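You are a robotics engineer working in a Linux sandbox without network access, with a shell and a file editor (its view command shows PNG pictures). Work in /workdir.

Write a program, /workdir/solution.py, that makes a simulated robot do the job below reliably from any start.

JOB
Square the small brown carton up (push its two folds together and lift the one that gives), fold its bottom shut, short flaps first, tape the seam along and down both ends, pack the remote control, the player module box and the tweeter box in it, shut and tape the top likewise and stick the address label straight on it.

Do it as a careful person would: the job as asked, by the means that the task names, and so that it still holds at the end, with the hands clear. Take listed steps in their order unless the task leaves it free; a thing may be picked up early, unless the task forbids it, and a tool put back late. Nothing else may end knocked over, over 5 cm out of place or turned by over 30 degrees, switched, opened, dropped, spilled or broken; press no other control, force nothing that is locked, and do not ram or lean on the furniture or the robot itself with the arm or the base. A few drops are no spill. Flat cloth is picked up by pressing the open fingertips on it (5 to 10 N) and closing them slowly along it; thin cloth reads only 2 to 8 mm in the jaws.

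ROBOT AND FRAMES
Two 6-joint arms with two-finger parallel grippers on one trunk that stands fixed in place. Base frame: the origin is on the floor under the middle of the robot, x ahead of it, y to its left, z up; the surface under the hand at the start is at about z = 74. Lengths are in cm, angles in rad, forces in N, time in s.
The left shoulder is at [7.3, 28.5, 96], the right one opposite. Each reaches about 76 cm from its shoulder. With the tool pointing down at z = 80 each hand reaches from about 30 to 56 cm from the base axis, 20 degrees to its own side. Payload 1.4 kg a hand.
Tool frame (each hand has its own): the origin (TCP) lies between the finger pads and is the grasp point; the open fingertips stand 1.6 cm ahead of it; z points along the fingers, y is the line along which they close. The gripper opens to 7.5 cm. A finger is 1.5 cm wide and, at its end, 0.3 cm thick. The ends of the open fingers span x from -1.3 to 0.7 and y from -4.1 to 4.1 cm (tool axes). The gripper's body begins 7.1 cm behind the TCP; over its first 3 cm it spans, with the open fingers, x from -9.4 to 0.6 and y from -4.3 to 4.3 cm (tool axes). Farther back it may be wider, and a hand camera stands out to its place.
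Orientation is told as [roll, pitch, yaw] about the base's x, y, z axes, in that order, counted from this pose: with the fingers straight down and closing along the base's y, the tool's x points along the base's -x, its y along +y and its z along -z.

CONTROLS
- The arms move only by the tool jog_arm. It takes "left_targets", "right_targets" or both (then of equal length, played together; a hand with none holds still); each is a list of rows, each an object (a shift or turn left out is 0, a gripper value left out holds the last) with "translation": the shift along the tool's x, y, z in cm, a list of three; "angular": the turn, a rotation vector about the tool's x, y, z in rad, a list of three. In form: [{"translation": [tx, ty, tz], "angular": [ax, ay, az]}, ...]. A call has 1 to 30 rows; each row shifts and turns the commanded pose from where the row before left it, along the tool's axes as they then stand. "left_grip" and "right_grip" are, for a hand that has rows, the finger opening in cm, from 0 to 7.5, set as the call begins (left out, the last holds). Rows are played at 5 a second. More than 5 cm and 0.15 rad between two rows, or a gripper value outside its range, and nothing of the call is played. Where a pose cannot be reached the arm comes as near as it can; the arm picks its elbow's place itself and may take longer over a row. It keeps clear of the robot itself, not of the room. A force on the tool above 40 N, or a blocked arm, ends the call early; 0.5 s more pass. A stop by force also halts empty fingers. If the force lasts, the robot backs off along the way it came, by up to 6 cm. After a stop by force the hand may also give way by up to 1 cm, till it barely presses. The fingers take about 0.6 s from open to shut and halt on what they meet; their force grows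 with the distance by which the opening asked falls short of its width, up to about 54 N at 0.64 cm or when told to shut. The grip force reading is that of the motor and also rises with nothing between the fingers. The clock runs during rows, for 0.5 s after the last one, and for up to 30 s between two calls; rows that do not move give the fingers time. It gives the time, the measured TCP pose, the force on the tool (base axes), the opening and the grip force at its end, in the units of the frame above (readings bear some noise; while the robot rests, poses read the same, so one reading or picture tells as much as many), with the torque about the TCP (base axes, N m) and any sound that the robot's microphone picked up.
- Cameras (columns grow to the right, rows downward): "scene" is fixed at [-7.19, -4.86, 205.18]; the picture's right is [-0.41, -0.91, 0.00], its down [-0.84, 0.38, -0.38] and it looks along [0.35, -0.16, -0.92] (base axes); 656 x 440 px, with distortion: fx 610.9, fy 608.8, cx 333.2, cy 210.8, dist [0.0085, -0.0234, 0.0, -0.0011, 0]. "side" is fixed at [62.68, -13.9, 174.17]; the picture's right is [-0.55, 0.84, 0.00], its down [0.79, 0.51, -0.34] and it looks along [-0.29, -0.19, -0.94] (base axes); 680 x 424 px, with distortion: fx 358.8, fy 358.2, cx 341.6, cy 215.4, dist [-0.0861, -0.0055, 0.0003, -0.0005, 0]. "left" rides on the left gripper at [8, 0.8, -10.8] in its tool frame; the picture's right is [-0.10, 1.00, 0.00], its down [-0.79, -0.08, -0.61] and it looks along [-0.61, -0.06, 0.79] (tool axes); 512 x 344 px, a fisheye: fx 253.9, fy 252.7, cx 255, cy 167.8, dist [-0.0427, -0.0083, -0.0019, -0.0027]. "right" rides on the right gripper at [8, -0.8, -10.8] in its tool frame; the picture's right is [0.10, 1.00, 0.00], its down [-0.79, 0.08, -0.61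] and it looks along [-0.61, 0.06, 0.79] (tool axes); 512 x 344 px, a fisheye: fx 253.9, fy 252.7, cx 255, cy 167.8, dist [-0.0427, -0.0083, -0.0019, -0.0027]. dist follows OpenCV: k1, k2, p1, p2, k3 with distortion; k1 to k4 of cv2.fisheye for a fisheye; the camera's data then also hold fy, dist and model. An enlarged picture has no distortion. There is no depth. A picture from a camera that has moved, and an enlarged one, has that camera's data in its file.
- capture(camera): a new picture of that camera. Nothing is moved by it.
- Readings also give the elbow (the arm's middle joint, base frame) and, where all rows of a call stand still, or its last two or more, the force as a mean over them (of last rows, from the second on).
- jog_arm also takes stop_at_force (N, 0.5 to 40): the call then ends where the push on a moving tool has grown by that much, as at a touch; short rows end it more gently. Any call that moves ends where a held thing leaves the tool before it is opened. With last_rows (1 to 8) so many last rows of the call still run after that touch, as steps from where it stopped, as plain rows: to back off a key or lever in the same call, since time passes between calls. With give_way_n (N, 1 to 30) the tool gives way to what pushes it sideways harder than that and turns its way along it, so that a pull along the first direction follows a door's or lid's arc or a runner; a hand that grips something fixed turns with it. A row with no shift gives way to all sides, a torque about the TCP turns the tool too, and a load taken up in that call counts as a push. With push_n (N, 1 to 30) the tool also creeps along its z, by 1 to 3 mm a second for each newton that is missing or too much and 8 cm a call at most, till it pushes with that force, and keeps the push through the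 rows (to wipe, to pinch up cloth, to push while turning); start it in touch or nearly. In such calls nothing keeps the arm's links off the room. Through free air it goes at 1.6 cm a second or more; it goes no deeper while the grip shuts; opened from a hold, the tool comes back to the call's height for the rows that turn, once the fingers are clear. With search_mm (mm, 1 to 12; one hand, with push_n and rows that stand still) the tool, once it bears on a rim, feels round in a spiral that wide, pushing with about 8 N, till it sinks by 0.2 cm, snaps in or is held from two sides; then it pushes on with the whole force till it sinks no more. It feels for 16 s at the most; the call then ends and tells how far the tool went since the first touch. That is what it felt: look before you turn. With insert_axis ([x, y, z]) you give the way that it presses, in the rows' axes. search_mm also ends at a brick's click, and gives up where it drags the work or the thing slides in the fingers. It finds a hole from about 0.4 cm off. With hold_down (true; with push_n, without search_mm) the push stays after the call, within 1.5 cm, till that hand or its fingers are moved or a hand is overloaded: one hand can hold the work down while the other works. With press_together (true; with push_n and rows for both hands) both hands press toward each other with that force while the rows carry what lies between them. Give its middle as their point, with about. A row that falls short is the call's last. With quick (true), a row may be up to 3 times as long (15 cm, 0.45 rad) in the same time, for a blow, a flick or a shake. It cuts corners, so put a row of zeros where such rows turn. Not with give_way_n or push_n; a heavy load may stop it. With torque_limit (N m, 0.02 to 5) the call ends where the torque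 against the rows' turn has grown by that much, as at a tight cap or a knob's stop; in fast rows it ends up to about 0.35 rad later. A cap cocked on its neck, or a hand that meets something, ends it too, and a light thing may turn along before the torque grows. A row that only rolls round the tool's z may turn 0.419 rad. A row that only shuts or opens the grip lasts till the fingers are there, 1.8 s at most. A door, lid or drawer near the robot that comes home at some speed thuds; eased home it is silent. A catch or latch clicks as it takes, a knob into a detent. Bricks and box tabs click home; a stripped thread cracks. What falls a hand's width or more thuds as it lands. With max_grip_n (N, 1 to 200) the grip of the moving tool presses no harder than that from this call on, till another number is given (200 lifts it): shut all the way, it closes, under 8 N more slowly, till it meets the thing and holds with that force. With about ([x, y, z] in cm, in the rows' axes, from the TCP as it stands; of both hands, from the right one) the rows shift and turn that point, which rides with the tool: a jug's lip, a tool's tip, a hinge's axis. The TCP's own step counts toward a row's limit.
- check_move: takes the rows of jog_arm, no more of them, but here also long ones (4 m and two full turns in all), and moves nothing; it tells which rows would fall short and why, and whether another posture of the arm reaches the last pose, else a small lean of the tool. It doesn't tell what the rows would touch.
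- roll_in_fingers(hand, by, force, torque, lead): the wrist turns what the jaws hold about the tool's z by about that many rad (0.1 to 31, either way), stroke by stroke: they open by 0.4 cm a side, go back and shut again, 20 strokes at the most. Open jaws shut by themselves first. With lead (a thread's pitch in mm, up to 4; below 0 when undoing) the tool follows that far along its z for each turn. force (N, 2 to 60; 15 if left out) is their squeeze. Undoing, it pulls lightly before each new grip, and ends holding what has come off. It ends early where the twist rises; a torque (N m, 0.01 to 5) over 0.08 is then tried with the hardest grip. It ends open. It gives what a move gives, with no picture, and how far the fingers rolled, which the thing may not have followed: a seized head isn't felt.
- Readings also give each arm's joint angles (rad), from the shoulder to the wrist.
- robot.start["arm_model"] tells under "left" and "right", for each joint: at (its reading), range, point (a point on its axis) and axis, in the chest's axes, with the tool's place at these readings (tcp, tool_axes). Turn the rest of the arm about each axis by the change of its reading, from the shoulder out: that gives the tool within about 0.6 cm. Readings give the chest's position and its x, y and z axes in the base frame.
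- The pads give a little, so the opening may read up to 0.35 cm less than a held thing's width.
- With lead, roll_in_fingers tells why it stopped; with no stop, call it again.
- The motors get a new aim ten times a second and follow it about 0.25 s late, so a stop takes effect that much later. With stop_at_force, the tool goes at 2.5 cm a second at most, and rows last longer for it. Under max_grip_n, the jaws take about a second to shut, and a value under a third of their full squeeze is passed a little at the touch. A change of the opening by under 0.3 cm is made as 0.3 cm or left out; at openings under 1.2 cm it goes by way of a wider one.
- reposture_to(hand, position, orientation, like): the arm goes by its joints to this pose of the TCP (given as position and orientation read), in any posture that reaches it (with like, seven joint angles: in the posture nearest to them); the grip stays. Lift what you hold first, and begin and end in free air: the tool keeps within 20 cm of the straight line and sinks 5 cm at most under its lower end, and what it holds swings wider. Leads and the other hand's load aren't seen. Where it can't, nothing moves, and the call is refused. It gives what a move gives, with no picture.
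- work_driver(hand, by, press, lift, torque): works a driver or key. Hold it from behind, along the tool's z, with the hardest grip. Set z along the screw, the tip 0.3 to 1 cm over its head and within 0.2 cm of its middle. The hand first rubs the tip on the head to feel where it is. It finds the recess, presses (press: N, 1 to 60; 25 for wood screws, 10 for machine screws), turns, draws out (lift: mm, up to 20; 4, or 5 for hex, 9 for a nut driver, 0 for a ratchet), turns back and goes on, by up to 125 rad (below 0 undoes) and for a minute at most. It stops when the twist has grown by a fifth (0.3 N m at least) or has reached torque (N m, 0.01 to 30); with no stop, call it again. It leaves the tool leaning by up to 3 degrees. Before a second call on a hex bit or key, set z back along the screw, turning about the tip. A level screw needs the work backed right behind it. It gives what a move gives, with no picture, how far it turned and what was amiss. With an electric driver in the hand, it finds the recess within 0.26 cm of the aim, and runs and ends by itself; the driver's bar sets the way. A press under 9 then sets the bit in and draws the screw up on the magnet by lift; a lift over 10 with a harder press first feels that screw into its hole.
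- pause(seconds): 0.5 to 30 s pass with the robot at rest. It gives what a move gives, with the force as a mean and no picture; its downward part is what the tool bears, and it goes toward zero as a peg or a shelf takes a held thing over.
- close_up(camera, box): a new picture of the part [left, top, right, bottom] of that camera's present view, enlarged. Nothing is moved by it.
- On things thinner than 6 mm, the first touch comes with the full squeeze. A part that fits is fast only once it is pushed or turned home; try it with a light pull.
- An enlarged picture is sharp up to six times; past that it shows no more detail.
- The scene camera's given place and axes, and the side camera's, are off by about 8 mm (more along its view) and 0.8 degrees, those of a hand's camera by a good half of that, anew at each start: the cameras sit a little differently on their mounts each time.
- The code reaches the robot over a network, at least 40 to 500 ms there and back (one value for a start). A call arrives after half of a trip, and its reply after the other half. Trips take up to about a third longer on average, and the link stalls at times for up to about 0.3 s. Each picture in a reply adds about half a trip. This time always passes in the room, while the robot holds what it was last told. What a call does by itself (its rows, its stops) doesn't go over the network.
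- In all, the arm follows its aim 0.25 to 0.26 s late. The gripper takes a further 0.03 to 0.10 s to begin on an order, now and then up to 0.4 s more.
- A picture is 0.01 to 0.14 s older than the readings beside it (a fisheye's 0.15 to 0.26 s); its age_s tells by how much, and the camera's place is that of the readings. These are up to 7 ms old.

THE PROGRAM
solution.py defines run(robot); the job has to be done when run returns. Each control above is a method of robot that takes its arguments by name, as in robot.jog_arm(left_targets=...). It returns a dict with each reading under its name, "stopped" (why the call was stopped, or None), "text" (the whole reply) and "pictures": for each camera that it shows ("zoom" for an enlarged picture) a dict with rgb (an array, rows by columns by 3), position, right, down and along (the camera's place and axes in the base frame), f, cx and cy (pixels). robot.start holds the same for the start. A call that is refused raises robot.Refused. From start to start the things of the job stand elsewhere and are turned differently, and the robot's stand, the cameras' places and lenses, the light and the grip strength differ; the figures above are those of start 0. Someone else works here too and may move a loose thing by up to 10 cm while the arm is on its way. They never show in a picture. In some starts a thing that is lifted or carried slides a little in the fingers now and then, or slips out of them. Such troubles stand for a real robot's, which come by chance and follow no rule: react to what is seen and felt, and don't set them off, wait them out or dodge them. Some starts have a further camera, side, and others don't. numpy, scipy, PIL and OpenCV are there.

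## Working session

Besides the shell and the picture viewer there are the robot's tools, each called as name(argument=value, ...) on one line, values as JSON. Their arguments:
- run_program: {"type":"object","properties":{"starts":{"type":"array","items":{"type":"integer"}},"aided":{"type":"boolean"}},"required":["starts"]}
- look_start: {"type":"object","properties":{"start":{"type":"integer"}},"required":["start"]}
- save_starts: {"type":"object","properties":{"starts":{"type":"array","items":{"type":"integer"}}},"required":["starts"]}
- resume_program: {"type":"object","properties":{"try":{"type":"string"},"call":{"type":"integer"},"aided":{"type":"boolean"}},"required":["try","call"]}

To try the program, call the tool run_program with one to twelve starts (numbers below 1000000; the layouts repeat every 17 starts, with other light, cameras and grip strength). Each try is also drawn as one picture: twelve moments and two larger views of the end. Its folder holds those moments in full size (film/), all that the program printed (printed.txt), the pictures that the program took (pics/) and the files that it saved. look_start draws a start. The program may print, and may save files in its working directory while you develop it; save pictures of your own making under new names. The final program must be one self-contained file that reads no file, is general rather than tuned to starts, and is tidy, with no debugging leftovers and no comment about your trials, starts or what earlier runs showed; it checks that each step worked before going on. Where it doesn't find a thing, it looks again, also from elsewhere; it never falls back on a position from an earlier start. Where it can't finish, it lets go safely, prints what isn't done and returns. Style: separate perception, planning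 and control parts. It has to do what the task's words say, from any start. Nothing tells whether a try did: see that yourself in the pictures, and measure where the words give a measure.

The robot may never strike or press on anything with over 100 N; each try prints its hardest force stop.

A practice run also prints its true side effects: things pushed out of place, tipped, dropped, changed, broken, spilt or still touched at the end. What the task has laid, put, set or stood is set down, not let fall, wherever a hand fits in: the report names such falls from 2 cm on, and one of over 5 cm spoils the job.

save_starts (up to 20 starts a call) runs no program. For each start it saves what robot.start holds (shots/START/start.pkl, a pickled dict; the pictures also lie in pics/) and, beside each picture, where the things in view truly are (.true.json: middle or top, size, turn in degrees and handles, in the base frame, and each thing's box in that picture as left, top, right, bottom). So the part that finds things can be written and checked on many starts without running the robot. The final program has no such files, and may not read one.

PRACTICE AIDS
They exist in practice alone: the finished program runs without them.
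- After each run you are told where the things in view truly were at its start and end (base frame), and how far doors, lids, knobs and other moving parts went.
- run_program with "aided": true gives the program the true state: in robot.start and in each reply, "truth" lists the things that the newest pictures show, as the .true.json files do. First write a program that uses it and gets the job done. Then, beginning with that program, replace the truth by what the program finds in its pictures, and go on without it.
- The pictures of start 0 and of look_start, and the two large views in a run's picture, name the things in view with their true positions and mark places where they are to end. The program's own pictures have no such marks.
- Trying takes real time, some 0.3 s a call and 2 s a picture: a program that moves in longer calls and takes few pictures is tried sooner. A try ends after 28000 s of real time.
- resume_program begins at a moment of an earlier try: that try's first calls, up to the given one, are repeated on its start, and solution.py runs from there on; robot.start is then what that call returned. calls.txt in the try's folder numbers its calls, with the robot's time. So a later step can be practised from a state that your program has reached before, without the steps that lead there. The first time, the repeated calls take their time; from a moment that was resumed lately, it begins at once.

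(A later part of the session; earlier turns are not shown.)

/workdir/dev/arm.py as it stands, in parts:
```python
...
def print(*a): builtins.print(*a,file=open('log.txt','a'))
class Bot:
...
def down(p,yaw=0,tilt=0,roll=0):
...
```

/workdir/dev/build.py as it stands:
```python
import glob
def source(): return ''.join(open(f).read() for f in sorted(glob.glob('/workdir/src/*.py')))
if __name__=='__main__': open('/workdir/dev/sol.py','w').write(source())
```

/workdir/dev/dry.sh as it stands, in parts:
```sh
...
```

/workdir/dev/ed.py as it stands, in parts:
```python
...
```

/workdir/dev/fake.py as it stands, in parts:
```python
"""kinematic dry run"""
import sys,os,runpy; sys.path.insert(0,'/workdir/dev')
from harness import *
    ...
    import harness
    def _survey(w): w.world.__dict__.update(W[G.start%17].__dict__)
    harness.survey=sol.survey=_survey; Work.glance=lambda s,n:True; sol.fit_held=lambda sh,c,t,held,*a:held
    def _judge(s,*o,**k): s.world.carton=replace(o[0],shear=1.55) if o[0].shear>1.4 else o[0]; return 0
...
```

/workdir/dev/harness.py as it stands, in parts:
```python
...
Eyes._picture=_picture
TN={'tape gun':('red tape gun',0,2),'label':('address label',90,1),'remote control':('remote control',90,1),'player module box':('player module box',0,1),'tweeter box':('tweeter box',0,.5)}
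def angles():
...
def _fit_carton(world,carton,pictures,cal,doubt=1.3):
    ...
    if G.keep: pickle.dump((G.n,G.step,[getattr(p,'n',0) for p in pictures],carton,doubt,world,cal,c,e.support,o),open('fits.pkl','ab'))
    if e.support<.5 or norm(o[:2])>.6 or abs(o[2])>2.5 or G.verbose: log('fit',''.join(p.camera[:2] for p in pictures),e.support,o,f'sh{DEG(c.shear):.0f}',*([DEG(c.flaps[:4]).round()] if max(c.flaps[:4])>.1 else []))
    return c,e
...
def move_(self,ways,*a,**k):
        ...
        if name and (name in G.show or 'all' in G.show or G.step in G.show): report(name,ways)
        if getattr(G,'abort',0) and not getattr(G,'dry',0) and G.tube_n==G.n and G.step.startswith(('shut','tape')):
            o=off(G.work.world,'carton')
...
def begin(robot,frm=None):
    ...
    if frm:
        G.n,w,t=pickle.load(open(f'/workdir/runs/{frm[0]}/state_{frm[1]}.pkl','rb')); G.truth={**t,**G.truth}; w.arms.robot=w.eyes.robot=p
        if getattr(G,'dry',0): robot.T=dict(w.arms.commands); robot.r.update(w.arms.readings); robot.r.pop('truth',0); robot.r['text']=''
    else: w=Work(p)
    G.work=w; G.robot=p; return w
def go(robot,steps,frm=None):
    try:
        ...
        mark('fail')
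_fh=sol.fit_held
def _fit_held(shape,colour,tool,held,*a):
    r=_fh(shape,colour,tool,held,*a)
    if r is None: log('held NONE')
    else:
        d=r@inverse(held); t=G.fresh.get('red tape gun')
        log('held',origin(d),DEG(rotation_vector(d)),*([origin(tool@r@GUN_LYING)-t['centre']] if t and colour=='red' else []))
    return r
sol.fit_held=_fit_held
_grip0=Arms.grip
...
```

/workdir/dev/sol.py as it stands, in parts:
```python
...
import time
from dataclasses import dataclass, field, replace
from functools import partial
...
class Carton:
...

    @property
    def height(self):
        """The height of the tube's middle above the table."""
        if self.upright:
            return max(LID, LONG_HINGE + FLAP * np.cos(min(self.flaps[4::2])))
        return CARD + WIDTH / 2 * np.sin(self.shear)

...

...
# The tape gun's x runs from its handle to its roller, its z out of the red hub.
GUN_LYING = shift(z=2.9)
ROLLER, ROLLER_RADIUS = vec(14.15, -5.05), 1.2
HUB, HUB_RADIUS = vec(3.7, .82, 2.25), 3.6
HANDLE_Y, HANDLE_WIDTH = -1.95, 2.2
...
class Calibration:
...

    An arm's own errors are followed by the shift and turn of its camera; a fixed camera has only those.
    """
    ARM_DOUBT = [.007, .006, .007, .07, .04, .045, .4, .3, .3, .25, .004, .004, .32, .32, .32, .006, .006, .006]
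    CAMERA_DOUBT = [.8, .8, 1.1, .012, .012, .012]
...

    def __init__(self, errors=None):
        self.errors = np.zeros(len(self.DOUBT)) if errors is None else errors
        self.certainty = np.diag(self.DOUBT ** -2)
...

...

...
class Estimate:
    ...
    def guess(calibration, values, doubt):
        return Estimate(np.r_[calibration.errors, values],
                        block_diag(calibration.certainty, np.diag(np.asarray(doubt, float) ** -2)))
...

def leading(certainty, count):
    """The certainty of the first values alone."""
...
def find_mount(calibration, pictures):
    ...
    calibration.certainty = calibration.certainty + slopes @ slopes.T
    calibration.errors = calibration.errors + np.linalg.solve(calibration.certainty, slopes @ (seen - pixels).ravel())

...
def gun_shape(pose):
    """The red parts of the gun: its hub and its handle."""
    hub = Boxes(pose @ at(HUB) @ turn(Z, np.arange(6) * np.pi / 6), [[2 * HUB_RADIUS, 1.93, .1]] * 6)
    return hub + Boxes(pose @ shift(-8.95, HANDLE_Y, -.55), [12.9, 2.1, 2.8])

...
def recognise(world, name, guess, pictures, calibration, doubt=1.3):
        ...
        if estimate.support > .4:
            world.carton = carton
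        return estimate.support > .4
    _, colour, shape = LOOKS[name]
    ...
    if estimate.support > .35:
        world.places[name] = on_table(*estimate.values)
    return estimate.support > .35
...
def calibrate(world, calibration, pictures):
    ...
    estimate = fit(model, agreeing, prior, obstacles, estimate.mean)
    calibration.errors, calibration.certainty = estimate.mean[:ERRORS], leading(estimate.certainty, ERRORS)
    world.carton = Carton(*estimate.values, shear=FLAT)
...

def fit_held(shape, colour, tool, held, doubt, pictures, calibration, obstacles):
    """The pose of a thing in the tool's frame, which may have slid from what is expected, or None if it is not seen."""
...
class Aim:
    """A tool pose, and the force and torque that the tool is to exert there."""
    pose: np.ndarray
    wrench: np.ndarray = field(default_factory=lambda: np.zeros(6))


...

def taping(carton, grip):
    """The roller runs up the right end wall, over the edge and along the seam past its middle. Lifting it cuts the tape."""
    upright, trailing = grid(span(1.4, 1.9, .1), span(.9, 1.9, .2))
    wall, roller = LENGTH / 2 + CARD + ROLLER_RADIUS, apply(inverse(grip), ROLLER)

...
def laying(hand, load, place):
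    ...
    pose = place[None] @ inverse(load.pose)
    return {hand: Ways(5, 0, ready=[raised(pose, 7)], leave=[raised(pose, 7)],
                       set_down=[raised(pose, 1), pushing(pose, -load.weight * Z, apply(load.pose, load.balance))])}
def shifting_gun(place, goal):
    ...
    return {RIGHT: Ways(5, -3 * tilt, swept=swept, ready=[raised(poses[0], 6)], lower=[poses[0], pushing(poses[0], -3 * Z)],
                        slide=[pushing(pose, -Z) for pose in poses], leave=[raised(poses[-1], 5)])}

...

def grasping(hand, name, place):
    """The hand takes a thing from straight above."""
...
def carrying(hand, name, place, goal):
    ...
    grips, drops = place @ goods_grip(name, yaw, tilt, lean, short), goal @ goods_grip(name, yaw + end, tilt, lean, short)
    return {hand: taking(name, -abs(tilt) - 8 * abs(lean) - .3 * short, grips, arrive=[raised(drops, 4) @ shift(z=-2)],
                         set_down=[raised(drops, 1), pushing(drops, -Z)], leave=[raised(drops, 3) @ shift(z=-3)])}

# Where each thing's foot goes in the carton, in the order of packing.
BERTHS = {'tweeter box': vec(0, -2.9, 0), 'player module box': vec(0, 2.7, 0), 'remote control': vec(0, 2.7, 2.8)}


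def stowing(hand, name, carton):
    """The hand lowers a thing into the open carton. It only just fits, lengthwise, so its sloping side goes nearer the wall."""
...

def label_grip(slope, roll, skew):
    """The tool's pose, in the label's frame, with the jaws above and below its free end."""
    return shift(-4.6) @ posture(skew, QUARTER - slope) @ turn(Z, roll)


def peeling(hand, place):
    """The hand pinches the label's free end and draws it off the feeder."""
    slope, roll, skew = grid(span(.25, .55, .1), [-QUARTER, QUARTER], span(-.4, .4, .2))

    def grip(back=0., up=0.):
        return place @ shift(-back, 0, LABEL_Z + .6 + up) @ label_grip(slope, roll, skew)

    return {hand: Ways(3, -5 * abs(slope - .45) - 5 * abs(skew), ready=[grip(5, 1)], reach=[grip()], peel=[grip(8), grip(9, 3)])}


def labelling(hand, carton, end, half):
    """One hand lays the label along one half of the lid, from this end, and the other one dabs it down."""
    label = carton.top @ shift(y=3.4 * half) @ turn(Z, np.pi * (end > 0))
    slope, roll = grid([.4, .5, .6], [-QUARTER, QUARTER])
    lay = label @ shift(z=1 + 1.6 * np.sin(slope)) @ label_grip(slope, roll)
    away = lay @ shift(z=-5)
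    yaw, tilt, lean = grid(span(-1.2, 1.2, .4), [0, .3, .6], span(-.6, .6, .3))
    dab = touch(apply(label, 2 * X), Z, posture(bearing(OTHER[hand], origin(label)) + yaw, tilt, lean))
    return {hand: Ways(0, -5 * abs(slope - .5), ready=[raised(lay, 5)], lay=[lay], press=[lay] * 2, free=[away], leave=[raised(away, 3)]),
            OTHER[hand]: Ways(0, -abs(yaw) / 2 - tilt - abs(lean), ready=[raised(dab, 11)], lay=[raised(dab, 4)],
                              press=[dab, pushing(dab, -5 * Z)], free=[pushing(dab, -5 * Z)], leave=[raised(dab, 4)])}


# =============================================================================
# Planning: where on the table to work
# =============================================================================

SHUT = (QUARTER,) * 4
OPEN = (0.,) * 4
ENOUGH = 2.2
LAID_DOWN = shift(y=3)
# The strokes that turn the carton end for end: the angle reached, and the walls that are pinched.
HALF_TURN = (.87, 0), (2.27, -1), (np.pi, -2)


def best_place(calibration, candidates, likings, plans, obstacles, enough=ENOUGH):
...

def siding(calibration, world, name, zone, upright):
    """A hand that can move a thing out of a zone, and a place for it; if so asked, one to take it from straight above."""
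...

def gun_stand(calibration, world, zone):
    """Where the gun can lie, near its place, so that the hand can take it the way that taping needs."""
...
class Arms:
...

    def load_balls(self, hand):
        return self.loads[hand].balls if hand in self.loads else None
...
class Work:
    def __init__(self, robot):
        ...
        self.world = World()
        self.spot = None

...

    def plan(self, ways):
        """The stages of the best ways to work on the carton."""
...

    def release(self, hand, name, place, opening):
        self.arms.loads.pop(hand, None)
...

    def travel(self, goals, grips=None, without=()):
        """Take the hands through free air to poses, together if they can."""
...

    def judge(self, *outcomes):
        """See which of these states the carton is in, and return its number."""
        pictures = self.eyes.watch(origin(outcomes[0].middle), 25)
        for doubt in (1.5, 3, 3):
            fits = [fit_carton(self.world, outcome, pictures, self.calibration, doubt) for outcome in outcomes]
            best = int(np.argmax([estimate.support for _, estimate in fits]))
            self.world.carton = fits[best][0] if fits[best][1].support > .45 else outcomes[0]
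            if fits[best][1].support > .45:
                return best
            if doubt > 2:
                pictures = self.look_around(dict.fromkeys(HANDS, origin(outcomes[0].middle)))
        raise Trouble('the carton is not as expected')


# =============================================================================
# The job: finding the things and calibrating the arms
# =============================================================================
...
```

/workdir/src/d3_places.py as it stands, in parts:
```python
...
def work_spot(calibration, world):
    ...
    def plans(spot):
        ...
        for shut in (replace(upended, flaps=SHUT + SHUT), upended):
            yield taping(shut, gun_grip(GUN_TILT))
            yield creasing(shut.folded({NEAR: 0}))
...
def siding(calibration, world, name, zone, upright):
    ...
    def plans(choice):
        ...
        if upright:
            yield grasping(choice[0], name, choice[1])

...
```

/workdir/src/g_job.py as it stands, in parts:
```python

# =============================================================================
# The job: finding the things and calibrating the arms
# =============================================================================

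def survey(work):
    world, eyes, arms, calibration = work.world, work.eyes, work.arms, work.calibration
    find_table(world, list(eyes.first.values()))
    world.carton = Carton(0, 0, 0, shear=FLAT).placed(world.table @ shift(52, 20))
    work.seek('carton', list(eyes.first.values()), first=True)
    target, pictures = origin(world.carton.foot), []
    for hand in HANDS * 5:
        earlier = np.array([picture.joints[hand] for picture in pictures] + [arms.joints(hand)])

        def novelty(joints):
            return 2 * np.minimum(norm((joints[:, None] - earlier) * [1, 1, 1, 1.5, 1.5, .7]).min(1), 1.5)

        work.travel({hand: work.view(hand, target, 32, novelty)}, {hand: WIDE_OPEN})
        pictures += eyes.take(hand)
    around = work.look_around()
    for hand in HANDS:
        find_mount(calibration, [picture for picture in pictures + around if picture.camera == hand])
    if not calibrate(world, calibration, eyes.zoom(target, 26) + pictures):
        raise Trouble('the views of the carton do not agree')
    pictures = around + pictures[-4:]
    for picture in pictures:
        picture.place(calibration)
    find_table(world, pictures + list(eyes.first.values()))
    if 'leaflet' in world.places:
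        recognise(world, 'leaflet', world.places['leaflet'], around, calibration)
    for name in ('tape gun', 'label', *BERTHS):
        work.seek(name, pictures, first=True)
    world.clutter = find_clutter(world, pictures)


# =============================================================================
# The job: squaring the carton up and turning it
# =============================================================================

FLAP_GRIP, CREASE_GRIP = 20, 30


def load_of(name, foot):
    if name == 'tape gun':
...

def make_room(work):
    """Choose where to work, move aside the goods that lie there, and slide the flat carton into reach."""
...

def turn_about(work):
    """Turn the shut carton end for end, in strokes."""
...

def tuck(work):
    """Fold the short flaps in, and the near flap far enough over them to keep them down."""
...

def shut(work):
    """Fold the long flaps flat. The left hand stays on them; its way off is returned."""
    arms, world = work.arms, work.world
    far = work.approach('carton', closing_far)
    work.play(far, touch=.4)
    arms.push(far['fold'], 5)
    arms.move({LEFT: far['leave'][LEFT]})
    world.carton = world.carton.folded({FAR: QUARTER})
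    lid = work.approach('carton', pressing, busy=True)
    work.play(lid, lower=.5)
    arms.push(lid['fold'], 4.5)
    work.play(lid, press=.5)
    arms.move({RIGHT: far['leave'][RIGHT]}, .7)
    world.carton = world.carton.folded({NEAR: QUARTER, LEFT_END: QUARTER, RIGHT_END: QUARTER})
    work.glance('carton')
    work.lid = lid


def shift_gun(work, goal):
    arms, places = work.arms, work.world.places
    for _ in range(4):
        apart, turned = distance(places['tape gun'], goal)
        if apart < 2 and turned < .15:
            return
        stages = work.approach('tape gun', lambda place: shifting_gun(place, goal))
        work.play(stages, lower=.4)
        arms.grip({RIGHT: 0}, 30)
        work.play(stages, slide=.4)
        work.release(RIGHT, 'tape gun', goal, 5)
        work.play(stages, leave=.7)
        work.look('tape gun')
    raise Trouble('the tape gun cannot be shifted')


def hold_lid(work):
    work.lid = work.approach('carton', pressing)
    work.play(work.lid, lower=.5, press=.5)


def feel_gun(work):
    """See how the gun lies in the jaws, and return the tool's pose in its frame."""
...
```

```bash
cd /workdir && cat > tmp/e.py <<'E'
import sys; sys.path.insert(0,'/workdir/dev')
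from ed import *
sub('b_',"vec(3.7, .82, 2.25), 3.6","vec(3.7, .82, 2.25), 3.55")
sub('c5',"[[2 * HUB_RADIUS, 1.93, .1]]","[[2 * HUB_RADIUS, 1.9, .1]]")
sub('c5',"[12.9, 2.1, 2.8]","[12.9, HANDLE_WIDTH, 2.8]")
# calibration: anchor + local
sub('c1',"""a fixed camera has only those.
""","""a fixed camera has only those.
    Every sighting of a thing starts from the surveyed errors, and tunes them to the arms' present postures.
""")
sub('c1',"self.errors = np.zeros(len","self.errors = self.surveyed = np.zeros(len")
sub('c3',"np.r_[calibration.errors, values]","np.r_[calibration.surveyed, values]")
sub('c3',"    calibration.errors = calibration.errors + np.linalg.solve(calibration.certainty, slopes @ (seen - pixels).ravel())",
"""    change = np.linalg.solve(calibration.certainty, slopes @ (seen - pixels).ravel())
    calibration.errors = calibration.surveyed = calibration.errors + change""")
sub('c5',"    calibration.errors, calibration.certainty = estimate.mean[:ERRORS], leading(estimate.certainty, ERRORS)","""    calibration.errors = calibration.surveyed = estimate.errors
    calibration.certainty = leading(estimate.certainty, ERRORS)""")
cut('c3',"    @property\n    def doubt(self):","def leading",'''    @property
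    def errors(self):
        return self.mean[:ERRORS]


''')
sub('c5',"            world.carton = carton\n","            world.carton, calibration.errors = carton, estimate.errors\n")
sub('c5',"        world.places[name] = on_table(*estimate.values)","        world.places[name], calibration.errors = on_table(*estimate.values), estimate.errors")
cut('c5',"def fit_held(",None,'''def fit_held(name, held, picture, calibration):
    """Where a thing has slid to between the jaws, as the pose of its foot in the tool's frame."""
    tool = Calibration(calibration.surveyed).arm(picture.camera).pose(picture.joints[picture.camera])
    _, colour, shape = LOOKS[name]

    def slid(x, z, angle):
        return shift(x, 0, z) @ turn(Y, angle) @ held

    picture.loads = {}
    near, far = (fit(Model(lambda *slip: shape(tool @ slid(*slip)), colour), [picture], Estimate.guess(calibration, np.zeros(3), doubt))
                 for doubt in ([.4, .4, .06], [2, 2.5, .2]))
    best = far if far.support > near.support + .15 else near
    return slid(*best.values) if best.support > .4 else held
''')
sub('e_','''    pose: np.ndarray
    shape: np.ndarray
''','''    name: str
    pose: np.ndarray
    width: float
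    shape: np.ndarray
''')
sub('e_',"    def load_balls(self, hand):",'''    def holds(self, hand):
        return hand in self.loads and abs(self.opening(hand) - self.loads[hand].width) < .8

    def load_balls(self, hand):''')
cut('f_',"    def release(","    def travel(",'''    def release(self, hand, place, opening):
        """Open the jaws, and note where their load is left; with no place, it now belongs to the carton."""
        name = self.arms.loads.pop(hand).name
        self.world.held.discard(name)
        self.world.places[name] = place
        if place is None:
            del self.world.places[name]
        self.arms.aims[hand] = Aim(self.arms.aims[hand].pose)
        self.arms.grip({hand: opening})

    def regard(self, hand):
        """See how its load now lies in a hand."""
        load = self.arms.loads[hand]
        load.pose = fit_held(load.name, load.pose, *self.eyes.take(hand), self.calibration)
        return load

''')
sub('f_',"    def plan(self, ways):",'''    def room(self, ways, *without):
        return choose(self.calibration, ways, self.world.obstacles(*without))[1]

    def plan(self, ways):''')
cut('f_',"    def judge(",None,'''    def judge(self, *outcomes):
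        """See which of these states the carton is in, and return its number."""
        world, target = self.world, origin(outcomes[0].middle)
        world.carton, pictures = outcomes[0], self.eyes.watch(target, 25)
        for attempt, doubt in enumerate((1.5, 3, 3, 3)):
            if attempt == 2:
                pictures = self.look_around(dict.fromkeys(HANDS, target))
            if attempt == 3 and (guess := search(world, 'carton', pictures)) is not None:
                outcomes = [outcome.placed(at(origin(guess)) @ attitude(outcome.foot)) for outcome in outcomes]
            cartons, estimates = zip(*(fit_carton(world, outcome, pictures, self.calibration, doubt) for outcome in outcomes))
            best = int(np.argmax([estimate.support for estimate in estimates]))
            if estimates[best].support > .45 - .02 * attempt:
                world.carton = cartons[best]
                return best
        raise Trouble('the carton is not as expected')
''')
sub('d2',"""BERTHS = {'tweeter box': vec(0, -2.9, 0), 'player module box': vec(0, 2.7, 0), 'remote control': vec(0, 2.7, 2.8)}""",
"""BERTHS = {'remote control': vec(0, 2.7, 0), 'player module box': vec(0, 2.7, 1.9), 'tweeter box': vec(0, -2.9, 0)}""")
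cut('d2',"def label_grip(",None,'''def label_grip(slope, roll, skew):
    """The tool's pose, in the label's frame, with the jaws above and below its free end."""
    return shift(-4.6) @ posture(skew, QUARTER - slope) @ turn(Z, roll)


def peeling(place, hand, roll, skew):
    """The hand pinches the label's free end and draws it off the feeder."""
    slope = span(.25, .55, .1)

    def grip(back=0., up=0.):
        return place @ shift(-back, 0, LABEL_Z + .6 + up) @ label_grip(slope, roll, skew)

    return {hand: Ways(3, -5 * abs(slope - .45), ready=[grip(5, 1)], reach=[grip()], peel=[grip(8), grip(9, 3)])}


def label_seat(carton, hand, half):
    """The label's pose on one half of the lid, when it is laid from the end at this hand."""
    return carton.top @ shift(y=3.4 * half) @ turn(Z, np.pi * (hand == RIGHT))


def dab(hand, point):
    """Poses that put a fingertip on a point from above, and the liking for them."""
    yaw, tilt, lean = grid(span(-1.2, 1.2, .4), [0, .3, .6], span(-.6, .6, .3))
    return touch(point, Z, posture(bearing(hand, point) + yaw, tilt, lean)), -abs(yaw) / 2 - tilt - abs(lean)


def labelling(carton, hand, roll, skew, half):
    """One hand lays the label on its seat, and lets go while the other one holds it down."""
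    seat, slope = label_seat(carton, hand, half), span(.4, .6, .1)
    lay = seat @ shift(z=1 + 1.6 * np.sin(slope)) @ label_grip(slope, roll, skew)
    away, (finger, liking) = lay @ shift(z=-5), dab(OTHER[hand], apply(seat, 2 * X))
    pressed = pushing(finger, -5 * Z)
    return {hand: Ways(0, -5 * abs(slope - .5), ready=[raised(lay, 7)], lay=[lay], press=[lay] * 2, free=[away], leave=[raised(away, 3)]),
            OTHER[hand]: Ways(0, liking, ready=[raised(finger, 13)], lay=[raised(finger, 4)], press=[finger, pressed], free=[pressed],
                              leave=[raised(finger, 4)])}


def smoothing(seat, hand):
    """A fingertip dabs the label down all over."""
    finger, liking = dab(hand, origin(seat))
    spots = at(rotate(seat, vec([0, -3.5, -3.5, 3.5, 3.5], [0, -1.6, 1.6, 1.6, -1.6])))[:, None] @ finger
    return {hand: Ways(0, liking, ready=[raised(finger, 4)],
                       **{f'dab {number}': [raised(spot, 2), spot, pushing(spot, -7 * Z), pushing(spot, -7 * Z), raised(spot, 2.5)]
                          for number, spot in enumerate(spots)})}


def backing_off(hand, pose, opening):
    """The hand draws back and up from what it touches."""
    back, up = grid([0, 2.5, 5], [2, 5])
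    return {hand: Ways(opening, .6 * back + .1 * up, leave=[raised(pose @ shift(z=-back), up)])}
''')
sub('d2',"def stowing(hand, name, carton):","def stowing(carton, hand, name):")
sub('d2',"def grasping(hand, name, place):","def grasping(place, hand, name):")
sub('d3',"grasping(choice[0], name, choice[1])","grasping(choice[1], choice[0], name)")
open('/workdir/src/d3_places.py','a').write('''

def label_hold(calibration, world):
    """Which hand is to take the label and how, and the half of the lid for it."""
    def plans(choice):
        yield peeling(world.places['label'], *choice[0])
        yield labelling(world.carton, *choice[0], choice[1])

    choices = list(product(product(HANDS, (-QUARTER, QUARTER), span(-.6, .6, .2)), (-1, 1)))
    likings = np.array([-3 * abs(skew) for (_, _, skew), _ in choices])
    return best_place(calibration, choices, likings, plans, world.obstacles('label'))
''')
s=open('/workdir/src/g_job.py').read()
i=s.index('# =============================================================================\n# The job: squaring'); head=s[:i]
def part(a,b): return s[s.index(a):s.index(b) if b else None]
open('/workdir/src/g1_survey.py','w').write(head.rstrip('\n')+'\n')
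open('/workdir/src/g3_carton.py','w').write('\n\n'+part('# =============================================================================\n# The job: squaring','def load_of')+part('def make_room','# =============================================================================\n# The job: shutting').rstrip('\n')+'\n')
open('/workdir/src/g4_tape.py','w').write('\n\n'+part('# =============================================================================\n# The job: shutting','def shut(')+'''def shut(work):
    """Fold the long flaps flat. The left hand stays on them; the stages of its plan are returned."""
    arms, world, far = work.arms, work.world, None
    if world.carton.flaps[FAR] < NEARLY_SHUT:
        far = work.approach('carton', closing_far)
        work.play(far, touch=.4)
        arms.push(far['fold'], 5)
        arms.move({LEFT: far['leave'][LEFT]})
        world.carton = world.carton.folded({FAR: QUARTER})
    lid = work.approach('carton', pressing, busy=bool(far))
    work.play(lid, lower=.5)
    if world.carton.flaps[NEAR] < NEARLY_SHUT:
        arms.push(lid['fold'], 4.5)
    work.play(lid, press=.5)
    if far:
        arms.move({RIGHT: far['leave'][RIGHT]}, .7)
    world.carton = world.carton.folded(dict(enumerate(SHUT)))
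    return lid


def shift_gun(work, goal):
    """Slide the gun to a place, if it is not there yet."""
    arms, places = work.arms, work.world.places
    for _ in range(4):
        apart, turned = distance(places[GUN], goal)
        if apart < 2 and turned < .15:
            return
        stages = work.approach(GUN, partial(shifting_gun, goal=goal))
        work.play(stages, lower=.4)
        arms.grip({RIGHT: 0}, 30)
        arms.move({RIGHT: [raised(aim.pose, arms.miss(RIGHT)[2]) for aim in stages['slide'][RIGHT]]}, .4)
        arms.grip({RIGHT: 5})
        work.play(stages, leave=.7)
        places[GUN] = goal
        work.look(GUN)
    raise Trouble('the tape gun cannot be shifted')


def ready_gun(work):
    """See to it that the gun lies so that it can be taken for taping."""
    work.look(GUN)
    if work.room(taking_gun(work.world.places[GUN]), GUN) < .8:
        shift_gun(work, gun_stand(work.calibration, work.world, work_zone(work.spot)))


def lay_strip(work, lid):
    """Tape up the right end wall and along the seam past its middle. The left hand holds the lid until the tape does."""
    arms, world = work.arms, work.world
    pick_up(work, RIGHT, GUN, taking_gun, busy=True)
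    work.approach('carton', partial(taping, held=arms.loads[RIGHT].pose), busy=True)
    strip = work.plan(taping(world.carton, work.regard(RIGHT).pose))
    work.play(strip, ready=.5)
    arms.move({**strip['touch'], LEFT: lid['press'][LEFT] + lid['brace'][LEFT]}, .3)
    arms.move({**strip['climb'], LEFT: lid['brace'][LEFT] + lid['press'][LEFT]}, .25)
    work.play(strip, press=.3)
    work.play(lid, leave=.6)
    work.play(strip, roll=.25, cut=.5)
    put_down(work, RIGHT, world.places[GUN])


def seal(work):
    """Shut the upper mouth, from whatever state it is in, and tape the half of the seam that is on the right."""
    world = work.world
    work.judge(world.carton, *(world.carton.folded(dict(enumerate(flaps))) for flaps in RESTING_FLAPS))
    if max(world.carton.flaps[:4]) < .3 and min(world.carton.flaps[4:]) < NEARLY_SHUT:
        true_up(work)
    else:
        centre(work)
    ready_gun(work)
    if world.carton.flaps[NEAR] < .3:
        tuck(work)
    lay_strip(work, shut(work))
''')
sub('g4',"def tuck(work):",'''NEARLY_SHUT = 1.4
# How the upper flaps come to rest when they are let go, after each step of shutting them.
RESTING_FLAPS = OPEN, (0., 1.1, 0., 1.1), (.5, 1.47, 0., 1.47), (.85, 1.53, .85, 1.53), SHUT


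def tuck(work):''')
sub('g3',"def turn_about(",'''def centre(work):
    """Slide the upright carton back onto the work spot, if it has strayed."""
    apart, turned = distance(work.world.carton.foot, work.spot)
    if apart > 2.5 or turned > .12:
        slide(work, work.spot)


def turn_about(''')
open('/workdir/src/g2_things.py','w').write('''

# =============================================================================
# The job: taking things and putting them down
# =============================================================================

GOODS_GRIP, GUN_GRIP, LABEL_GRIP = 12, 200, 15


def load_of(name, foot):
    if name == GUN:
        return Load(name, foot, HANDLE_WIDTH, place_balls(GUN_LYING, GUN_BALLS), GUN_WEIGHT, apply(GUN_LYING, GUN_BALANCE))
    length, width, height = GOODS[name][0]
    return Load(name, foot, width, np.array([[x, 0, height / 2, 2.4] for x in (2 - length / 2, 0, length / 2 - 2)]), .8)


def pick_up(work, hand, name, plan, busy=False):
    """Take a thing by a plan, whose stages are returned. If it slides in the fingers, it is taken anew."""
    arms, places = work.arms, work.world.places
    for _ in range(4):
        stages = work.approach(name, plan, busy=busy)
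        expected, opening = places[name], arms.opening(hand)
        work.play(stages, lower=.5)
        work.glance(name)
        if distance(expected, places[name])[0] < 1.3 and arms.miss(hand)[2] < .8:
            arms.grip({hand: 0}, GUN_GRIP if name == GUN else GOODS_GRIP)
            held = inverse(arms.aims[hand].pose) @ expected
            arms.loads[hand] = load_of(name, held)
            if arms.holds(hand):
                work.world.held.add(name)
                work.play(stages, lift=.4)
                if not has_slid(held, work.regard(hand).pose):
                    return stages
                put_down(work, hand, expected)
                continue
            work.release(hand, places[name], opening)
        work.play(stages, ready=1)
        work.look(name, stay=busy)
    raise Trouble(f'the {name} cannot be picked up')


def has_slid(before, now):
    apart, turned = distance(inverse(before), inverse(now))
    return apart > 1.3 or turned > .15


def put_down(work, hand, place):
    ways = laying(hand, work.regard(hand), place)
    work.travel({hand: ways[hand].poses[0, 0]})
    stages = chosen(laying(hand, work.regard(hand), place), {hand: 0})
    work.play(stages, set_down=.4)
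    work.release(hand, place, work.arms.opening(hand) + 2.4)
    work.play(stages, leave=.7)


def set_aside(work, name, zone, upright=False):
    hand, goal = siding(work.calibration, work.world, name, zone, upright)
    stages = pick_up(work, hand, name, lambda place: carrying(hand, name, place, goal))
    landing = stages['set_down'][hand][-1].pose @ work.arms.loads[hand].pose
    put_down(work, hand, goal @ turn(Z, np.pi * (distance(landing, goal)[1] > QUARTER)))


def let_go(work):
    """Draw the hands back from whatever they touch, and put back what they still hold. A label has to stay in the hand."""
    arms = work.arms
    for hand in HANDS:
        pose = arms.pose(hand)
        if hand in arms.loads and not arms.holds(hand):
            work.release(hand, on_table(*planar(pose @ arms.loads[hand].pose)), 2.5)
        arms.move({hand: [pose]}, .5)
        if hand not in arms.loads and .1 < arms.opening(hand) < 1:
            arms.grip({hand: 2.5})
    for hand in HANDS:
        work.play(work.plan(backing_off(hand, arms.pose(hand), arms.opening(hand))), leave=.5)
        arms.trim(hand)
    for hand, load in list(arms.loads.items()):
        if load.name != 'label':
            put_down(work, hand, work.world.places[load.name])
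''')
open('/workdir/src/g5_pack.py','w').write('''

# =============================================================================
# The job: packing and labelling
# =============================================================================

def pack(work, name):
    arms, world = work.arms, work.world
    centre(work)
    work.look(name)
    for attempt in range(3):
        rooms = {hand: min(work.room(grasping(world.places[name], hand, name), name),
                           work.room(stowing(world.carton, hand, name), 'carton')) for hand in HANDS}
        hand = max(rooms, key=rooms.get)
        if rooms[hand] > .5 or attempt == 2:
            break
        set_aside(work, name, work_zone(work.spot), upright=True)
    pick_up(work, hand, name, partial(grasping, hand=hand, name=name))
    stages = work.approach('carton', partial(stowing, hand=hand, name=name))
    work.play(stages, lower=.35)
    work.release(hand, None, arms.opening(hand) + .9)
    work.play(stages, leave=.5)


def stick_label(work):
    arms, world = work.arms, work.world
    centre(work)
    (hand, roll, skew), half = label_hold(work.calibration, world)
    stages = work.approach('label', partial(peeling, hand=hand, roll=roll, skew=skew))
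    work.play(stages, reach=.4)
    arms.grip({hand: 0}, LABEL_GRIP)
    work.play(stages, peel=.3)
    shape = np.array([[x, y, -.5, 1.8] for x in (-1.5, 1, 3.5) for y in (-1.5, 1.5)])
    arms.loads[hand] = Load('label', inverse(label_grip(0, roll, skew)), 0, shape)
    stages = work.approach('carton', partial(labelling, hand=hand, roll=roll, skew=skew, half=half))
    work.play(stages, lay=.3, press=.4)
    work.release(hand, world.places['label'], .8)
    work.play(stages, free=.4, leave=.7)
    ways = smoothing(label_seat(world.carton, hand, half), OTHER[hand])
    numbers = choose(work.calibration, ways, world.obstacles('carton'))[0]
    work.go_to(ways, numbers)
    for stage in chosen(ways, numbers).values():
        arms.move(stage, .5)
''')
open('/workdir/src/h_run.py','w').write('''

# =============================================================================
# The job: its steps in their order
# =============================================================================

def return_gun(work):
    work.look(GUN)
    shift_gun(work, work.gun_home)


def stand_clear(work):
    work.look_around(dict.fromkeys(HANDS, origin(work.world.carton.top)))


STEPS = (('find the things', survey),
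         ('make room', make_room),
         ('square the carton up', square_up),
         ('stand it bottom up', stand_up),
         ('shut the bottom and tape it from one end', seal),
         ('turn it end for end', turn_about),
         ('tape the bottom from the other end', seal),
         ('lay it on its side', lay_down),
         ('stand it on its bottom', stand_up),
         *((f'pack the {name}', partial(pack, name=name)) for name in BERTHS),
         ('shut the top and tape it from one end', seal),
         ('turn it end for end', turn_about),
         ('tape the top from the other end', seal),
         ('put the tape gun back', return_gun),
         ('stick the label on', stick_label),
         ('take the hands clear', stand_clear))
ATTEMPTS = 5


def persist(work, step):
    """Do a step; after trouble, let go and take it up again. Returns the last trouble if it cannot be done."""
    for _ in range(ATTEMPTS):
        try:
            step(work)
            return None
        except Trouble as trouble:
            last = trouble
        for _ in range(3):
            with suppress(Trouble):
                let_go(work)
                break
    return last


def run(robot):
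    work = Work(robot)
    for number, (_, step) in enumerate(STEPS):
        if trouble := persist(work, step):
            print(f'Stopped because {trouble}. Not done: ' + '; '.join(what for what, _ in STEPS[number:]) + '.')
            return
''')
import os,glob,re
os.remove('/workdir/src/g_job.py')
sub('a_',"from dataclasses","from contextlib import suppress\nfrom dataclasses")
for f in glob.glob('/workdir/src/*.py'):
    t=open(f).read(); open(f,'w').write(t.replace("'tape gun'","GUN"))
sub('b_',"GUN_LYING = shift(z=2.9)","GUN, GUN_LYING = 'tape gun', shift(z=2.9)")
sub('f_',"self.spot = None","self.spot = self.gun_home = None")
sub('g1',"    world.clutter = find_clutter(world, pictures)","    world.clutter, work.gun_home = find_clutter(world, pictures), world.places[GUN]")
sub('d2',"def taping(carton, grip):","def taping(carton, held=inverse(GUN_LYING @ gun_grip(GUN_TILT))):")
sub('d2',"    wall, roller = LENGTH","    grip = inverse(held @ GUN_LYING)\n    wall, roller = LENGTH")
sub('d3',"taping(shut, gun_grip(GUN_TILT))","taping(shut)")
sub('d2',"slide=[pushing(pose, -Z) for pose in poses]","slide=poses")
sub('d2',"""grips, arrive=[raised(drops, 4) @ shift(z=-2)],
                         set_down=[raised(drops, 1), pushing(drops, -Z)], leave=[raised(drops, 3) @ shift(z=-3)])}""","""grips, set_down=[raised(drops, 6), drops])}""")
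sub('d2',"ready=[raised(pose, 7)], leave=[raised(pose, 7)],","ready=[raised(pose, 6)], leave=[raised(pose, 6)],")
H='/workdir/dev/harness.py'
cut(H,"_fh=sol.fit_held","_grip0=",'''_fh=sol.fit_held
def _fit_held(name,held,p,cal):
    r=_fh(name,held,p,cal); d=r@inverse(held); t=G.fresh.get(TN[name][0])
    e=origin(G.work.arms.pose(p.camera)@r@(GUN_LYING if name==GUN else shift(z=GOODS[name][0][2]/2)))-t['centre'] if t else np.zeros(3)
    if G.keep: pickle.dump((G.n,name,held,cal,r),open('held.pkl','ab'))
    if 'held' in G.show or norm(origin(d))>.7 or norm(rotation_vector(d))>.07 or norm(e)>.9: log('held',name[:4],origin(d)[::2],DEG(rotation_vector(d))[1].round(),e)
    return r
sol.fit_held=_fit_held
''')
cut(H,"def go(robot","_fh=sol",'''NAMES='survey room square up1 seal1 about1 seal2 down up2 pack1 pack2 pack3 seal3 about2 seal4 gun label clear'.split()
def steps(a='survey',b='clear'): return [(n,f) for n,(_,f) in list(zip(NAMES,sol.STEPS))[NAMES.index(a):NAMES.index(b)+1]]
def where(e): return ' '.join(f'{f.name}:{f.lineno}' for f in [f for f in traceback.extract_tb(e.__traceback__) if 'harness' not in f.filename][:5])
def go(robot,steps,frm=None):
    try:
        w=begin(robot,frm)
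        for name,f in steps:
            G.step=name; mark(name)
            if name=='survey': f=sol.survey
            def g(w):
                try: f(w)
                except Trouble as e:
                    log('TROUBLE',str(e)[:70],where(e)); G.troubles+=1
                    if G.troubles>G.patience: raise RuntimeError('dev patience')
                    raise
            if persist(w,g): raise RuntimeError('gave up')
            if not getattr(G,'dry',0) and name not in('survey','room','clear','gun'): report('done',())
        mark('end')
    except Exception as e:
        log('FAIL',type(e).__name__,str(e)[:150],where(e))
        mark('fail')
G.troubles=0; G.patience=3
''')
sub(H,"w.arms.robot=w.eyes.robot=p\n","w.arms.robot=w.eyes.robot=p\n        w.calibration.__dict__.setdefault('surveyed',w.calibration.errors); w.__dict__.setdefault('gun_home',w.world.places[GUN])\n")
sub(H,"G.step.startswith(('shut','tape'))","G.step.startswith('seal') and name in('press','fold','roll','climb','ease','finish')")
sub(H,"if e.support<.5 or norm(o[:2])>.6 or abs(o[2])>2.5 or G.verbose:","if G.judging is not None: G.judging.append(round(float(e.support),2))\n    elif e.support<.43 or norm(o[:2])>.7 or abs(o[2])>2.5 or G.verbose:")
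open(H,'a').write('''G.judging=None; _judge=Work.judge
def judge_(self,*o):
    G.judging=j=[]
    try: r=_judge(self,*o); return r
    finally:
        G.judging=None; e=off(self.world,'carton')
        if len(j)>len(o) or j[0]<max(j)-.02 or max(j)<.48 or norm(e[:2])>.7 or abs(e[2])>2.5 or 'judge' in G.show: log('judge',*j,e)
Work.judge=judge_
''')
sub('/workdir/dev/fake.py',"lambda sh,c,t,held,*a:held","lambda n,held,*a:held")
E
python3 tmp/e.py
cat > solution.py <<'E'
import sys; sys.path.insert(0,'/workdir/dev')
from harness import *
def run(robot): go(robot,steps())
E
time N=400 dev/dry.sh 13 0 2 7| egrep "FAIL|TROUB|--|end|Err|line"
```

```text
-- 13
175 TROUBLE the hands have no room at the carton pack:2516 ap:32 approach:2014
203 TROUBLE the hands have no room at the carton pack:2516 ap:32 approach:2014
231 TROUBLE the hands have no room at the carton pack:2516 ap:32 approach:2014
259 TROUBLE the hands have no room at the carton pack:2516 ap:32 approach:2014
259 FAIL RuntimeError dev patience persist:2579
-- 0
218 TROUBLE the hands have no room at the carton pack:2516 ap:32 approach:2014
218 FAIL RuntimeError dev patience persist:2579
-- 2
165 TROUBLE the hands have no room at the carton pack:2516 ap:32 approach:2014
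165 FAIL RuntimeError dev patience persist:2579
-- 7
184 TROUBLE the hands have no room at the carton pack:2516 ap:32 approach:2014
184 FAIL RuntimeError dev patience persist:2579
real	0m51.178s
user	0m52.935s
sys	0m1.257s
```

```bash
cd /workdir && cat > tmp/e.py <<'E'
import sys; sys.path.insert(0,'/workdir/dev')
from ed import *
cut('d3',"def siding(","def gun_stand(",'''def siding(calibration, world, name, zone, taker):
    """A hand that can move a thing out of a zone, and a place for it; with a taker, one for that hand to grasp it at."""
    place, size, obstacles = world.places[name], GOODS[name][0], world.obstacles(name)
    rooms = {hand: choose(calibration, carrying(hand, name, place, place), obstacles)[1] for hand in HANDS}
    hands = [hand for hand in HANDS if rooms[hand] >= min(max(rooms.values()), 1)]

    def plans(choice):
        if taker:
            yield grasping(choice[1], taker, name)
        yield carrying(choice[0], name, place, choice[1])

    step = 2 if taker else 3
    goals = on_table(*grid(span(21, 69, step), span(-54, 42, step), span(0, 2.6, .52)))
    rims = apply(goals[:, None], patch(*size[:2])[::5] + Z)
    room = np.minimum(np.minimum((obstacles + TRUNK).gap(rims), world.inset(rims) + .5), zone.gap(rims) + 1.5).min(1)
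    if taker:
        room[calibration.arm(taker).solve(goals[:, None] @ goods_grip(name, symmetries(name)))[1].max(1) < .5] = 0
    goals, room = goals[room > 2], room[room > 2]
    likings = np.concatenate([.5 * np.minimum(room, 5) - .01 * distance(place, goals)[0]
                              - .1 * abs(norm((origin(goals) - SHOULDER[hand])[:, :2]) - 40) for hand in hands])
    return best_place(calibration, list(product(hands, goals)), likings, plans, obstacles, min(max(rooms.values()), ENOUGH))


''')
sub('g2',"def set_aside(work, name, zone, upright=False):","def set_aside(work, name, zone=Boxes(), taker=None):")
sub('g2',"name, zone, upright)","name, zone, taker)")
cut('g5',"    for attempt in range(3):","    pick_up(",'''    stows = {hand: work.room(stowing(world.carton, hand, name), 'carton') for hand in HANDS}
    grasps = {hand: work.room(grasping(world.places[name], hand, name), name) for hand in HANDS}
    hand = max(HANDS, key=lambda hand: (min(stows[hand], .5), grasps[hand]))
    if grasps[hand] < .3:
        set_aside(work, name, taker=hand)
''')
open('/workdir/dev/harness.py','a').write('''_bp=sol.best_place; _choose=sol.choose
def choose_(cal,ways,o,others=None):
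    r=_choose(cal,ways,o,others); G.room=r[1]; return r
sol.choose=choose_; _goto=Work.go_to
def goto_(self,ways,numbers,busy=False):
    r=_choose(self.calibration,ways,self.world.obstacles(G.thing),self.arms.balls(OTHER[next(iter(ways))]) if busy else None)[1]
    if r<G.tight: log('tight',G.step,G.thing[:5],list(next(iter(ways.values())).stages)[-2],r)
    return _goto(self,ways,numbers,busy)
Work.go_to=goto_; G.tight=.4; _appr=Work.approach
def appr_(self,name,*a,**k): G.thing=name; return _appr(self,name,*a,**k)
Work.approach=appr_; _sid=sol.siding
def sid_(cal,w,name,*a):
    t=time.process_time(); h,g=_sid(cal,w,name,*a); log('siding',name[:4],h[0],origin(w.places[name])[:2].round(),origin(g)[:2].round(),'%.0fs'%(time.process_time()-t)); return h,g
sol.siding=sid_
''')
E
python3 tmp/e.py; cat > dev/all.sh <<'E'
#!/bin/bash
cd /workdir; python3 dev/build.py
(python3 dev/fake.py 0 1 2 3 4 5 6 7 > tmp/all_a.txt 2>&1 &  python3 dev/fake.py 8 9 10 11 12 13 14 15 16 > tmp/all_b.txt 2>&1; wait)
cat tmp/all_a.txt tmp/all_b.txt | egrep "${1:-FAIL|TROUB|^--|== end|Err|tight|siding}" | sed -E 's/^[0-9]+ //; s/tight //; s/carto //' | cut -c1-130 | uniq | tr '\n' ';' | sed 's/;--/\n/g'
E
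chmod +x dev/all.sh; time dev/all.sh
```

```text
-- 0;siding twee l [41 -7] [48 9] 0s;siding play l [52 -10] [60 6] 0s;siding remo r [53 -27] [66 -24] 0s;siding remo r [66 -24] [43 -38] 0s;siding play r [60 6] [43 -34] 0s;siding twee r [48 9] [45 -36] 0s;FAIL ValueError matmul: Input operand 1 does not have enough dimensions (has 0, gufunc core with signature (n?,k),(k,m?)->(n?,m?) 
 1;siding twee r [55 -5] [33 -42] 0s;siding remo r [50 -16] [24 -48] 0s;pack1 remot lower 0.37;siding play r [52 10] [41 -32] 0s;FAIL ValueError matmul: Input operand 1 does not have enough dimensions (has 0, gufunc core with signature (n?,k),(k,m?)->(n?,m?) 
 2;siding remo l [49 15] [45 24] 0s;siding remo l [45 24] [39 8] 0s;siding play l [39 40] [39 8] 0s;TROUBLE there is no clear way for the hands pack:2515 set_aside:2248 put_down:2237 travel:2080;siding play l [39 40] [39 8] 0s;TROUBLE there is no clear way for the hands pack:2515 set_aside:2248 put_down:2237 travel:2080;siding play l [39 40] [39 8] 0s;TROUBLE there is no clear way for the hands pack:2515 set_aside:2248 put_down:2237 travel:2080;siding play l [39 40] [39 8] 0s;TROUBLE there is no clear way for the hands pack:2515 set_aside:2248 put_down:2237 travel:2080;FAIL RuntimeError dev patience persist:2580
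 3;siding twee l [38 -11] [39 0] 0s;siding play r [52 -24] [63 -3] 0s;siding remo l [50 -2] [31 -8] 1s;siding play r [63 -3] [41 -46] 0s;FAIL ValueError matmul: Input operand 1 does not have enough dimensions (has 0, gufunc core with signature (n?,k),(k,m?)->(n?,m?) 
 4;siding remo l [50 3] [25 -10] 0s;siding play l [59 8] [25 -10] 0s;FAIL ValueError matmul: Input operand 1 does not have enough dimensions (has 0, gufunc core with signature (n?,k),(k,m?)->(n?,m?) 
 5;siding twee l [52 7] [51 27] 1s;siding remo l [48 -2] [60 18] 1s;siding remo l [60 18] [27 -4] 0s;pack1 lower -0.02;siding play l [47 18] [25 -6] 0s;pack2 lower -0.02;siding twee l [51 27] [27 -4] 0s;pack3 lower -0.42;FAIL ValueError matmul: Input operand 1 does not have enough dimensions (has 0, gufunc core with signature (n?,k),(k,m?)->(n?,m?) 
 6;siding remo r [56 -10] [63 0] 0s;siding remo r [63 0] [41 -46] 0s;siding play l [52 -1] [43 -4] 1s;siding twee l [70 -6] [39 -4] 0s;FAIL ValueError matmul: Input operand 1 does not have enough dimensions (has 0, gufunc core with signature (n?,k),(k,m?)->(n?,m?) 
 7;siding twee l [33 -6] [45 18] 1s;siding remo r [48 -17] [24 -54] 1s;siding play l [49 8] [37 4] 0s;siding twee l [45 18] [39 8] 0s;FAIL ValueError matmul: Input operand 1 does not have enough dimensions (has 0, gufunc core with signature (n?,k),(k,m?)->(n?,m?) 
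 8;siding play l [32 -6] [33 0] 0s;siding twee l [48 -6] [51 6] 0s;siding remo l [42 7] [39 8] 0s;siding twee l [51 6] [39 8] 0s;FAIL ValueError matmul: Input operand 1 does not have enough dimensions (has 0, gufunc core with signature (n?,k),(k,m?)->(n?,m?) 
 9;siding remo l [40 22] [39 8] 0s;siding play r [24 26] [27 4] 0s;siding twee l [32 34] [39 8] 1s;FAIL ValueError matmul: Input operand 1 does not have enough dimensions (has 0, gufunc core with signature (n?,k),(k,m?)->(n?,m?) 
 10;siding remo l [38 -3] [54 18] 0s;siding remo l [54 18] [25 -12] 0s;siding play l [42 12] [41 6] 0s;siding twee l [58 5] [39 8] 0s;FAIL ValueError matmul: Input operand 1 does not have enough dimensions (has 0, gufunc core with signature (n?,k),(k,m?)->(n?,m?) 
 11;siding play l [40 -0] [45 12] 0s;siding remo r [56 -10] [63 -24] 0s;siding remo r [63 -24] [39 -38] 0s;siding play l [45 12] [45 4] 0s;siding twee l [56 10] [39 6] 0s;FAIL ValueError matmul: Input operand 1 does not have enough dimensions (has 0, gufunc core with signature (n?,k),(k,m?)->(n?,m?) 
 12;siding remo l [46 34] [39 8] 0s;siding play l [36 23] [39 8] 0s;siding twee l [35 36] [39 8] 0s;FAIL ValueError matmul: Input operand 1 does not have enough dimensions (has 0, gufunc core with signature (n?,k),(k,m?)->(n?,m?) 
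 13;siding remo l [49 -3] [54 18] 0s;siding remo r [54 18] [41 -36] 1s;siding play r [55 7] [41 -34] 0s;siding twee l [67 10] [43 4] 0s;FAIL ValueError matmul: Input operand 1 does not have enough dimensions (has 0, gufunc core with signature (n?,k),(k,m?)->(n?,m?) 
 14;siding remo r [45 -6] [24 -54] 0s;siding twee r [56 -20] [30 -51] 0s;siding play l [53 7] [25 -20] 1s;FAIL ValueError matmul: Input operand 1 does not have enough dimensions (has 0, gufunc core with signature (n?,k),(k,m?)->(n?,m?) 
 15;siding play l [30 -4] [42 9] 0s;siding twee r [42 -5] [51 -30] 0s;siding remo r [37 -14] [54 -42] 1s;square lift -0.18;up1 settle -0.26;down lower 0.13;up2 settle -0.02;siding remo r [54 -42] [33 2] 0s;TROUBLE there is no clear way for the hands pack:2515 set_aside:2248 put_down:2237 travel:2080;siding remo r [54 -42] [33 2] 0s;TROUBLE there is no clear way for the hands pack:2515 set_aside:2248 put_down:2237 travel:2080;siding remo r [54 -42] [33 2] 0s;TROUBLE there is no clear way for the hands pack:2515 set_aside:2248 put_down:2237 travel:2080;siding remo r [54 -42] [33 2] 0s;TROUBLE there is no clear way for the hands pack:2515 set_aside:2248 put_down:2237 travel:2080;FAIL RuntimeError dev patience persist:2580
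 16;siding remo l [40 -2] [48 21] 0s;siding twee l [48 1] [21 -6] 1s;siding remo l [48 21] [37 4] 0s;siding play l [54 10] [37 4] 0s;FAIL ValueError matmul: Input operand 1 does not have enough dimensions (has 0, gufunc core with signature (n?,k),(k,m?)->(n?,m?) ;
real	2m38.001s
user	5m3.210s
sys	0m4.511s
```

```bash
cd /workdir && grep -h FAIL tmp/all_a.txt | head -1 | cut -c150-; cat > tmp/e.py <<'E'
import sys; sys.path.insert(0,'/workdir/dev')
from ed import *
sub('g2',"""def put_down(work, hand, place):
    ways = laying(hand, work.regard(hand), place)
    work.travel({hand: ways[hand].poses[0, 0]})
""","""def put_down(work, hand, place, busy=False):
    work.go_to(laying(hand, work.regard(hand), place), {hand: 0}, busy)
""")
sub('g2',"put_down(work, hand, expected)","put_down(work, hand, expected, busy)")
sub('/workdir/dev/harness.py',"[:5])","[-6:])")
E
python3 tmp/e.py; N=400 dev/dry.sh 4| egrep "FAIL|TROUB|end|Err|line" ; python3 dev/fake.py 4 | grep FAIL | cut -c150-
```

```text
sist:2580 return_gun:2550 shift_gun:2453 distance:114
266 FAIL ValueError matmul: Input operand 1 does not have enough dimensions (has 0, gufunc core with signature (n?,k),(k,m?)->(n?,m?) requires 1) persist:2579 return_gun:2549 shift_gun:2452 distance:1
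sist:2579 return_gun:2549 shift_gun:2452 distance:114
```

```bash
cd /workdir && sed -i 's/def _survey(w): w.world.__dict__.update(W\[G.start%17\].__dict__)/def _survey(w): w.world.__dict__.update(W[G.start%17].__dict__); w.gun_home=w.world.places[GUN]; G.troubles=0/' dev/fake.py && time dev/all.sh "FAIL|TROUB|^--|== end|Err|tight"
```

```text
-- 0;== end t=881 cpu=15
 1;pack1 remot lower 0.37;== end t=809 cpu=32
 2;== end t=826 cpu=49
 3;== end t=842 cpu=68
 4;== end t=786 cpu=84
 5;pack1 lower -0.02;pack2 lower -0.02;pack3 lower -0.42;== end t=889 cpu=123
 6;== end t=855 cpu=139
 7;== end t=845 cpu=169
 8;== end t=808 cpu=25
 9;== end t=799 cpu=43
 10;== end t=853 cpu=60
 11;== end t=843 cpu=80
 12;== end t=809 cpu=98
 13;== end t=827 cpu=115
 14;label label reach -1.16;== end t=850 cpu=135
 15;square lift -0.18;up1 settle -0.26;down lower 0.13;up2 settle -0.02;== end t=845 cpu=159
 16;== end t=856 cpu=182;
real	3m3.577s
user	5m45.926s
sys	0m5.258s
```

```bash
cd /workdir; cat > solution.py <<'E'
import sys; sys.path.insert(0,'/workdir/dev')
from harness import *
G.show=('down','width'); G.abort=True; G.split=('down.swing',); G.snap=('pack1.lower','pack3.lower','pack3.leave','label.peel','label.lay','label.press','label.leave'); G.patience=5
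def run(robot): go(robot,steps('seal2'),frm=('060_start13','hold'))
E
dev/dry.sh 13
```

```text
493 == gun t=922 cpu=9
493 == label t=922 cpu=9
511 == clear t=969 cpu=9
512 == end t=971 cpu=9
```

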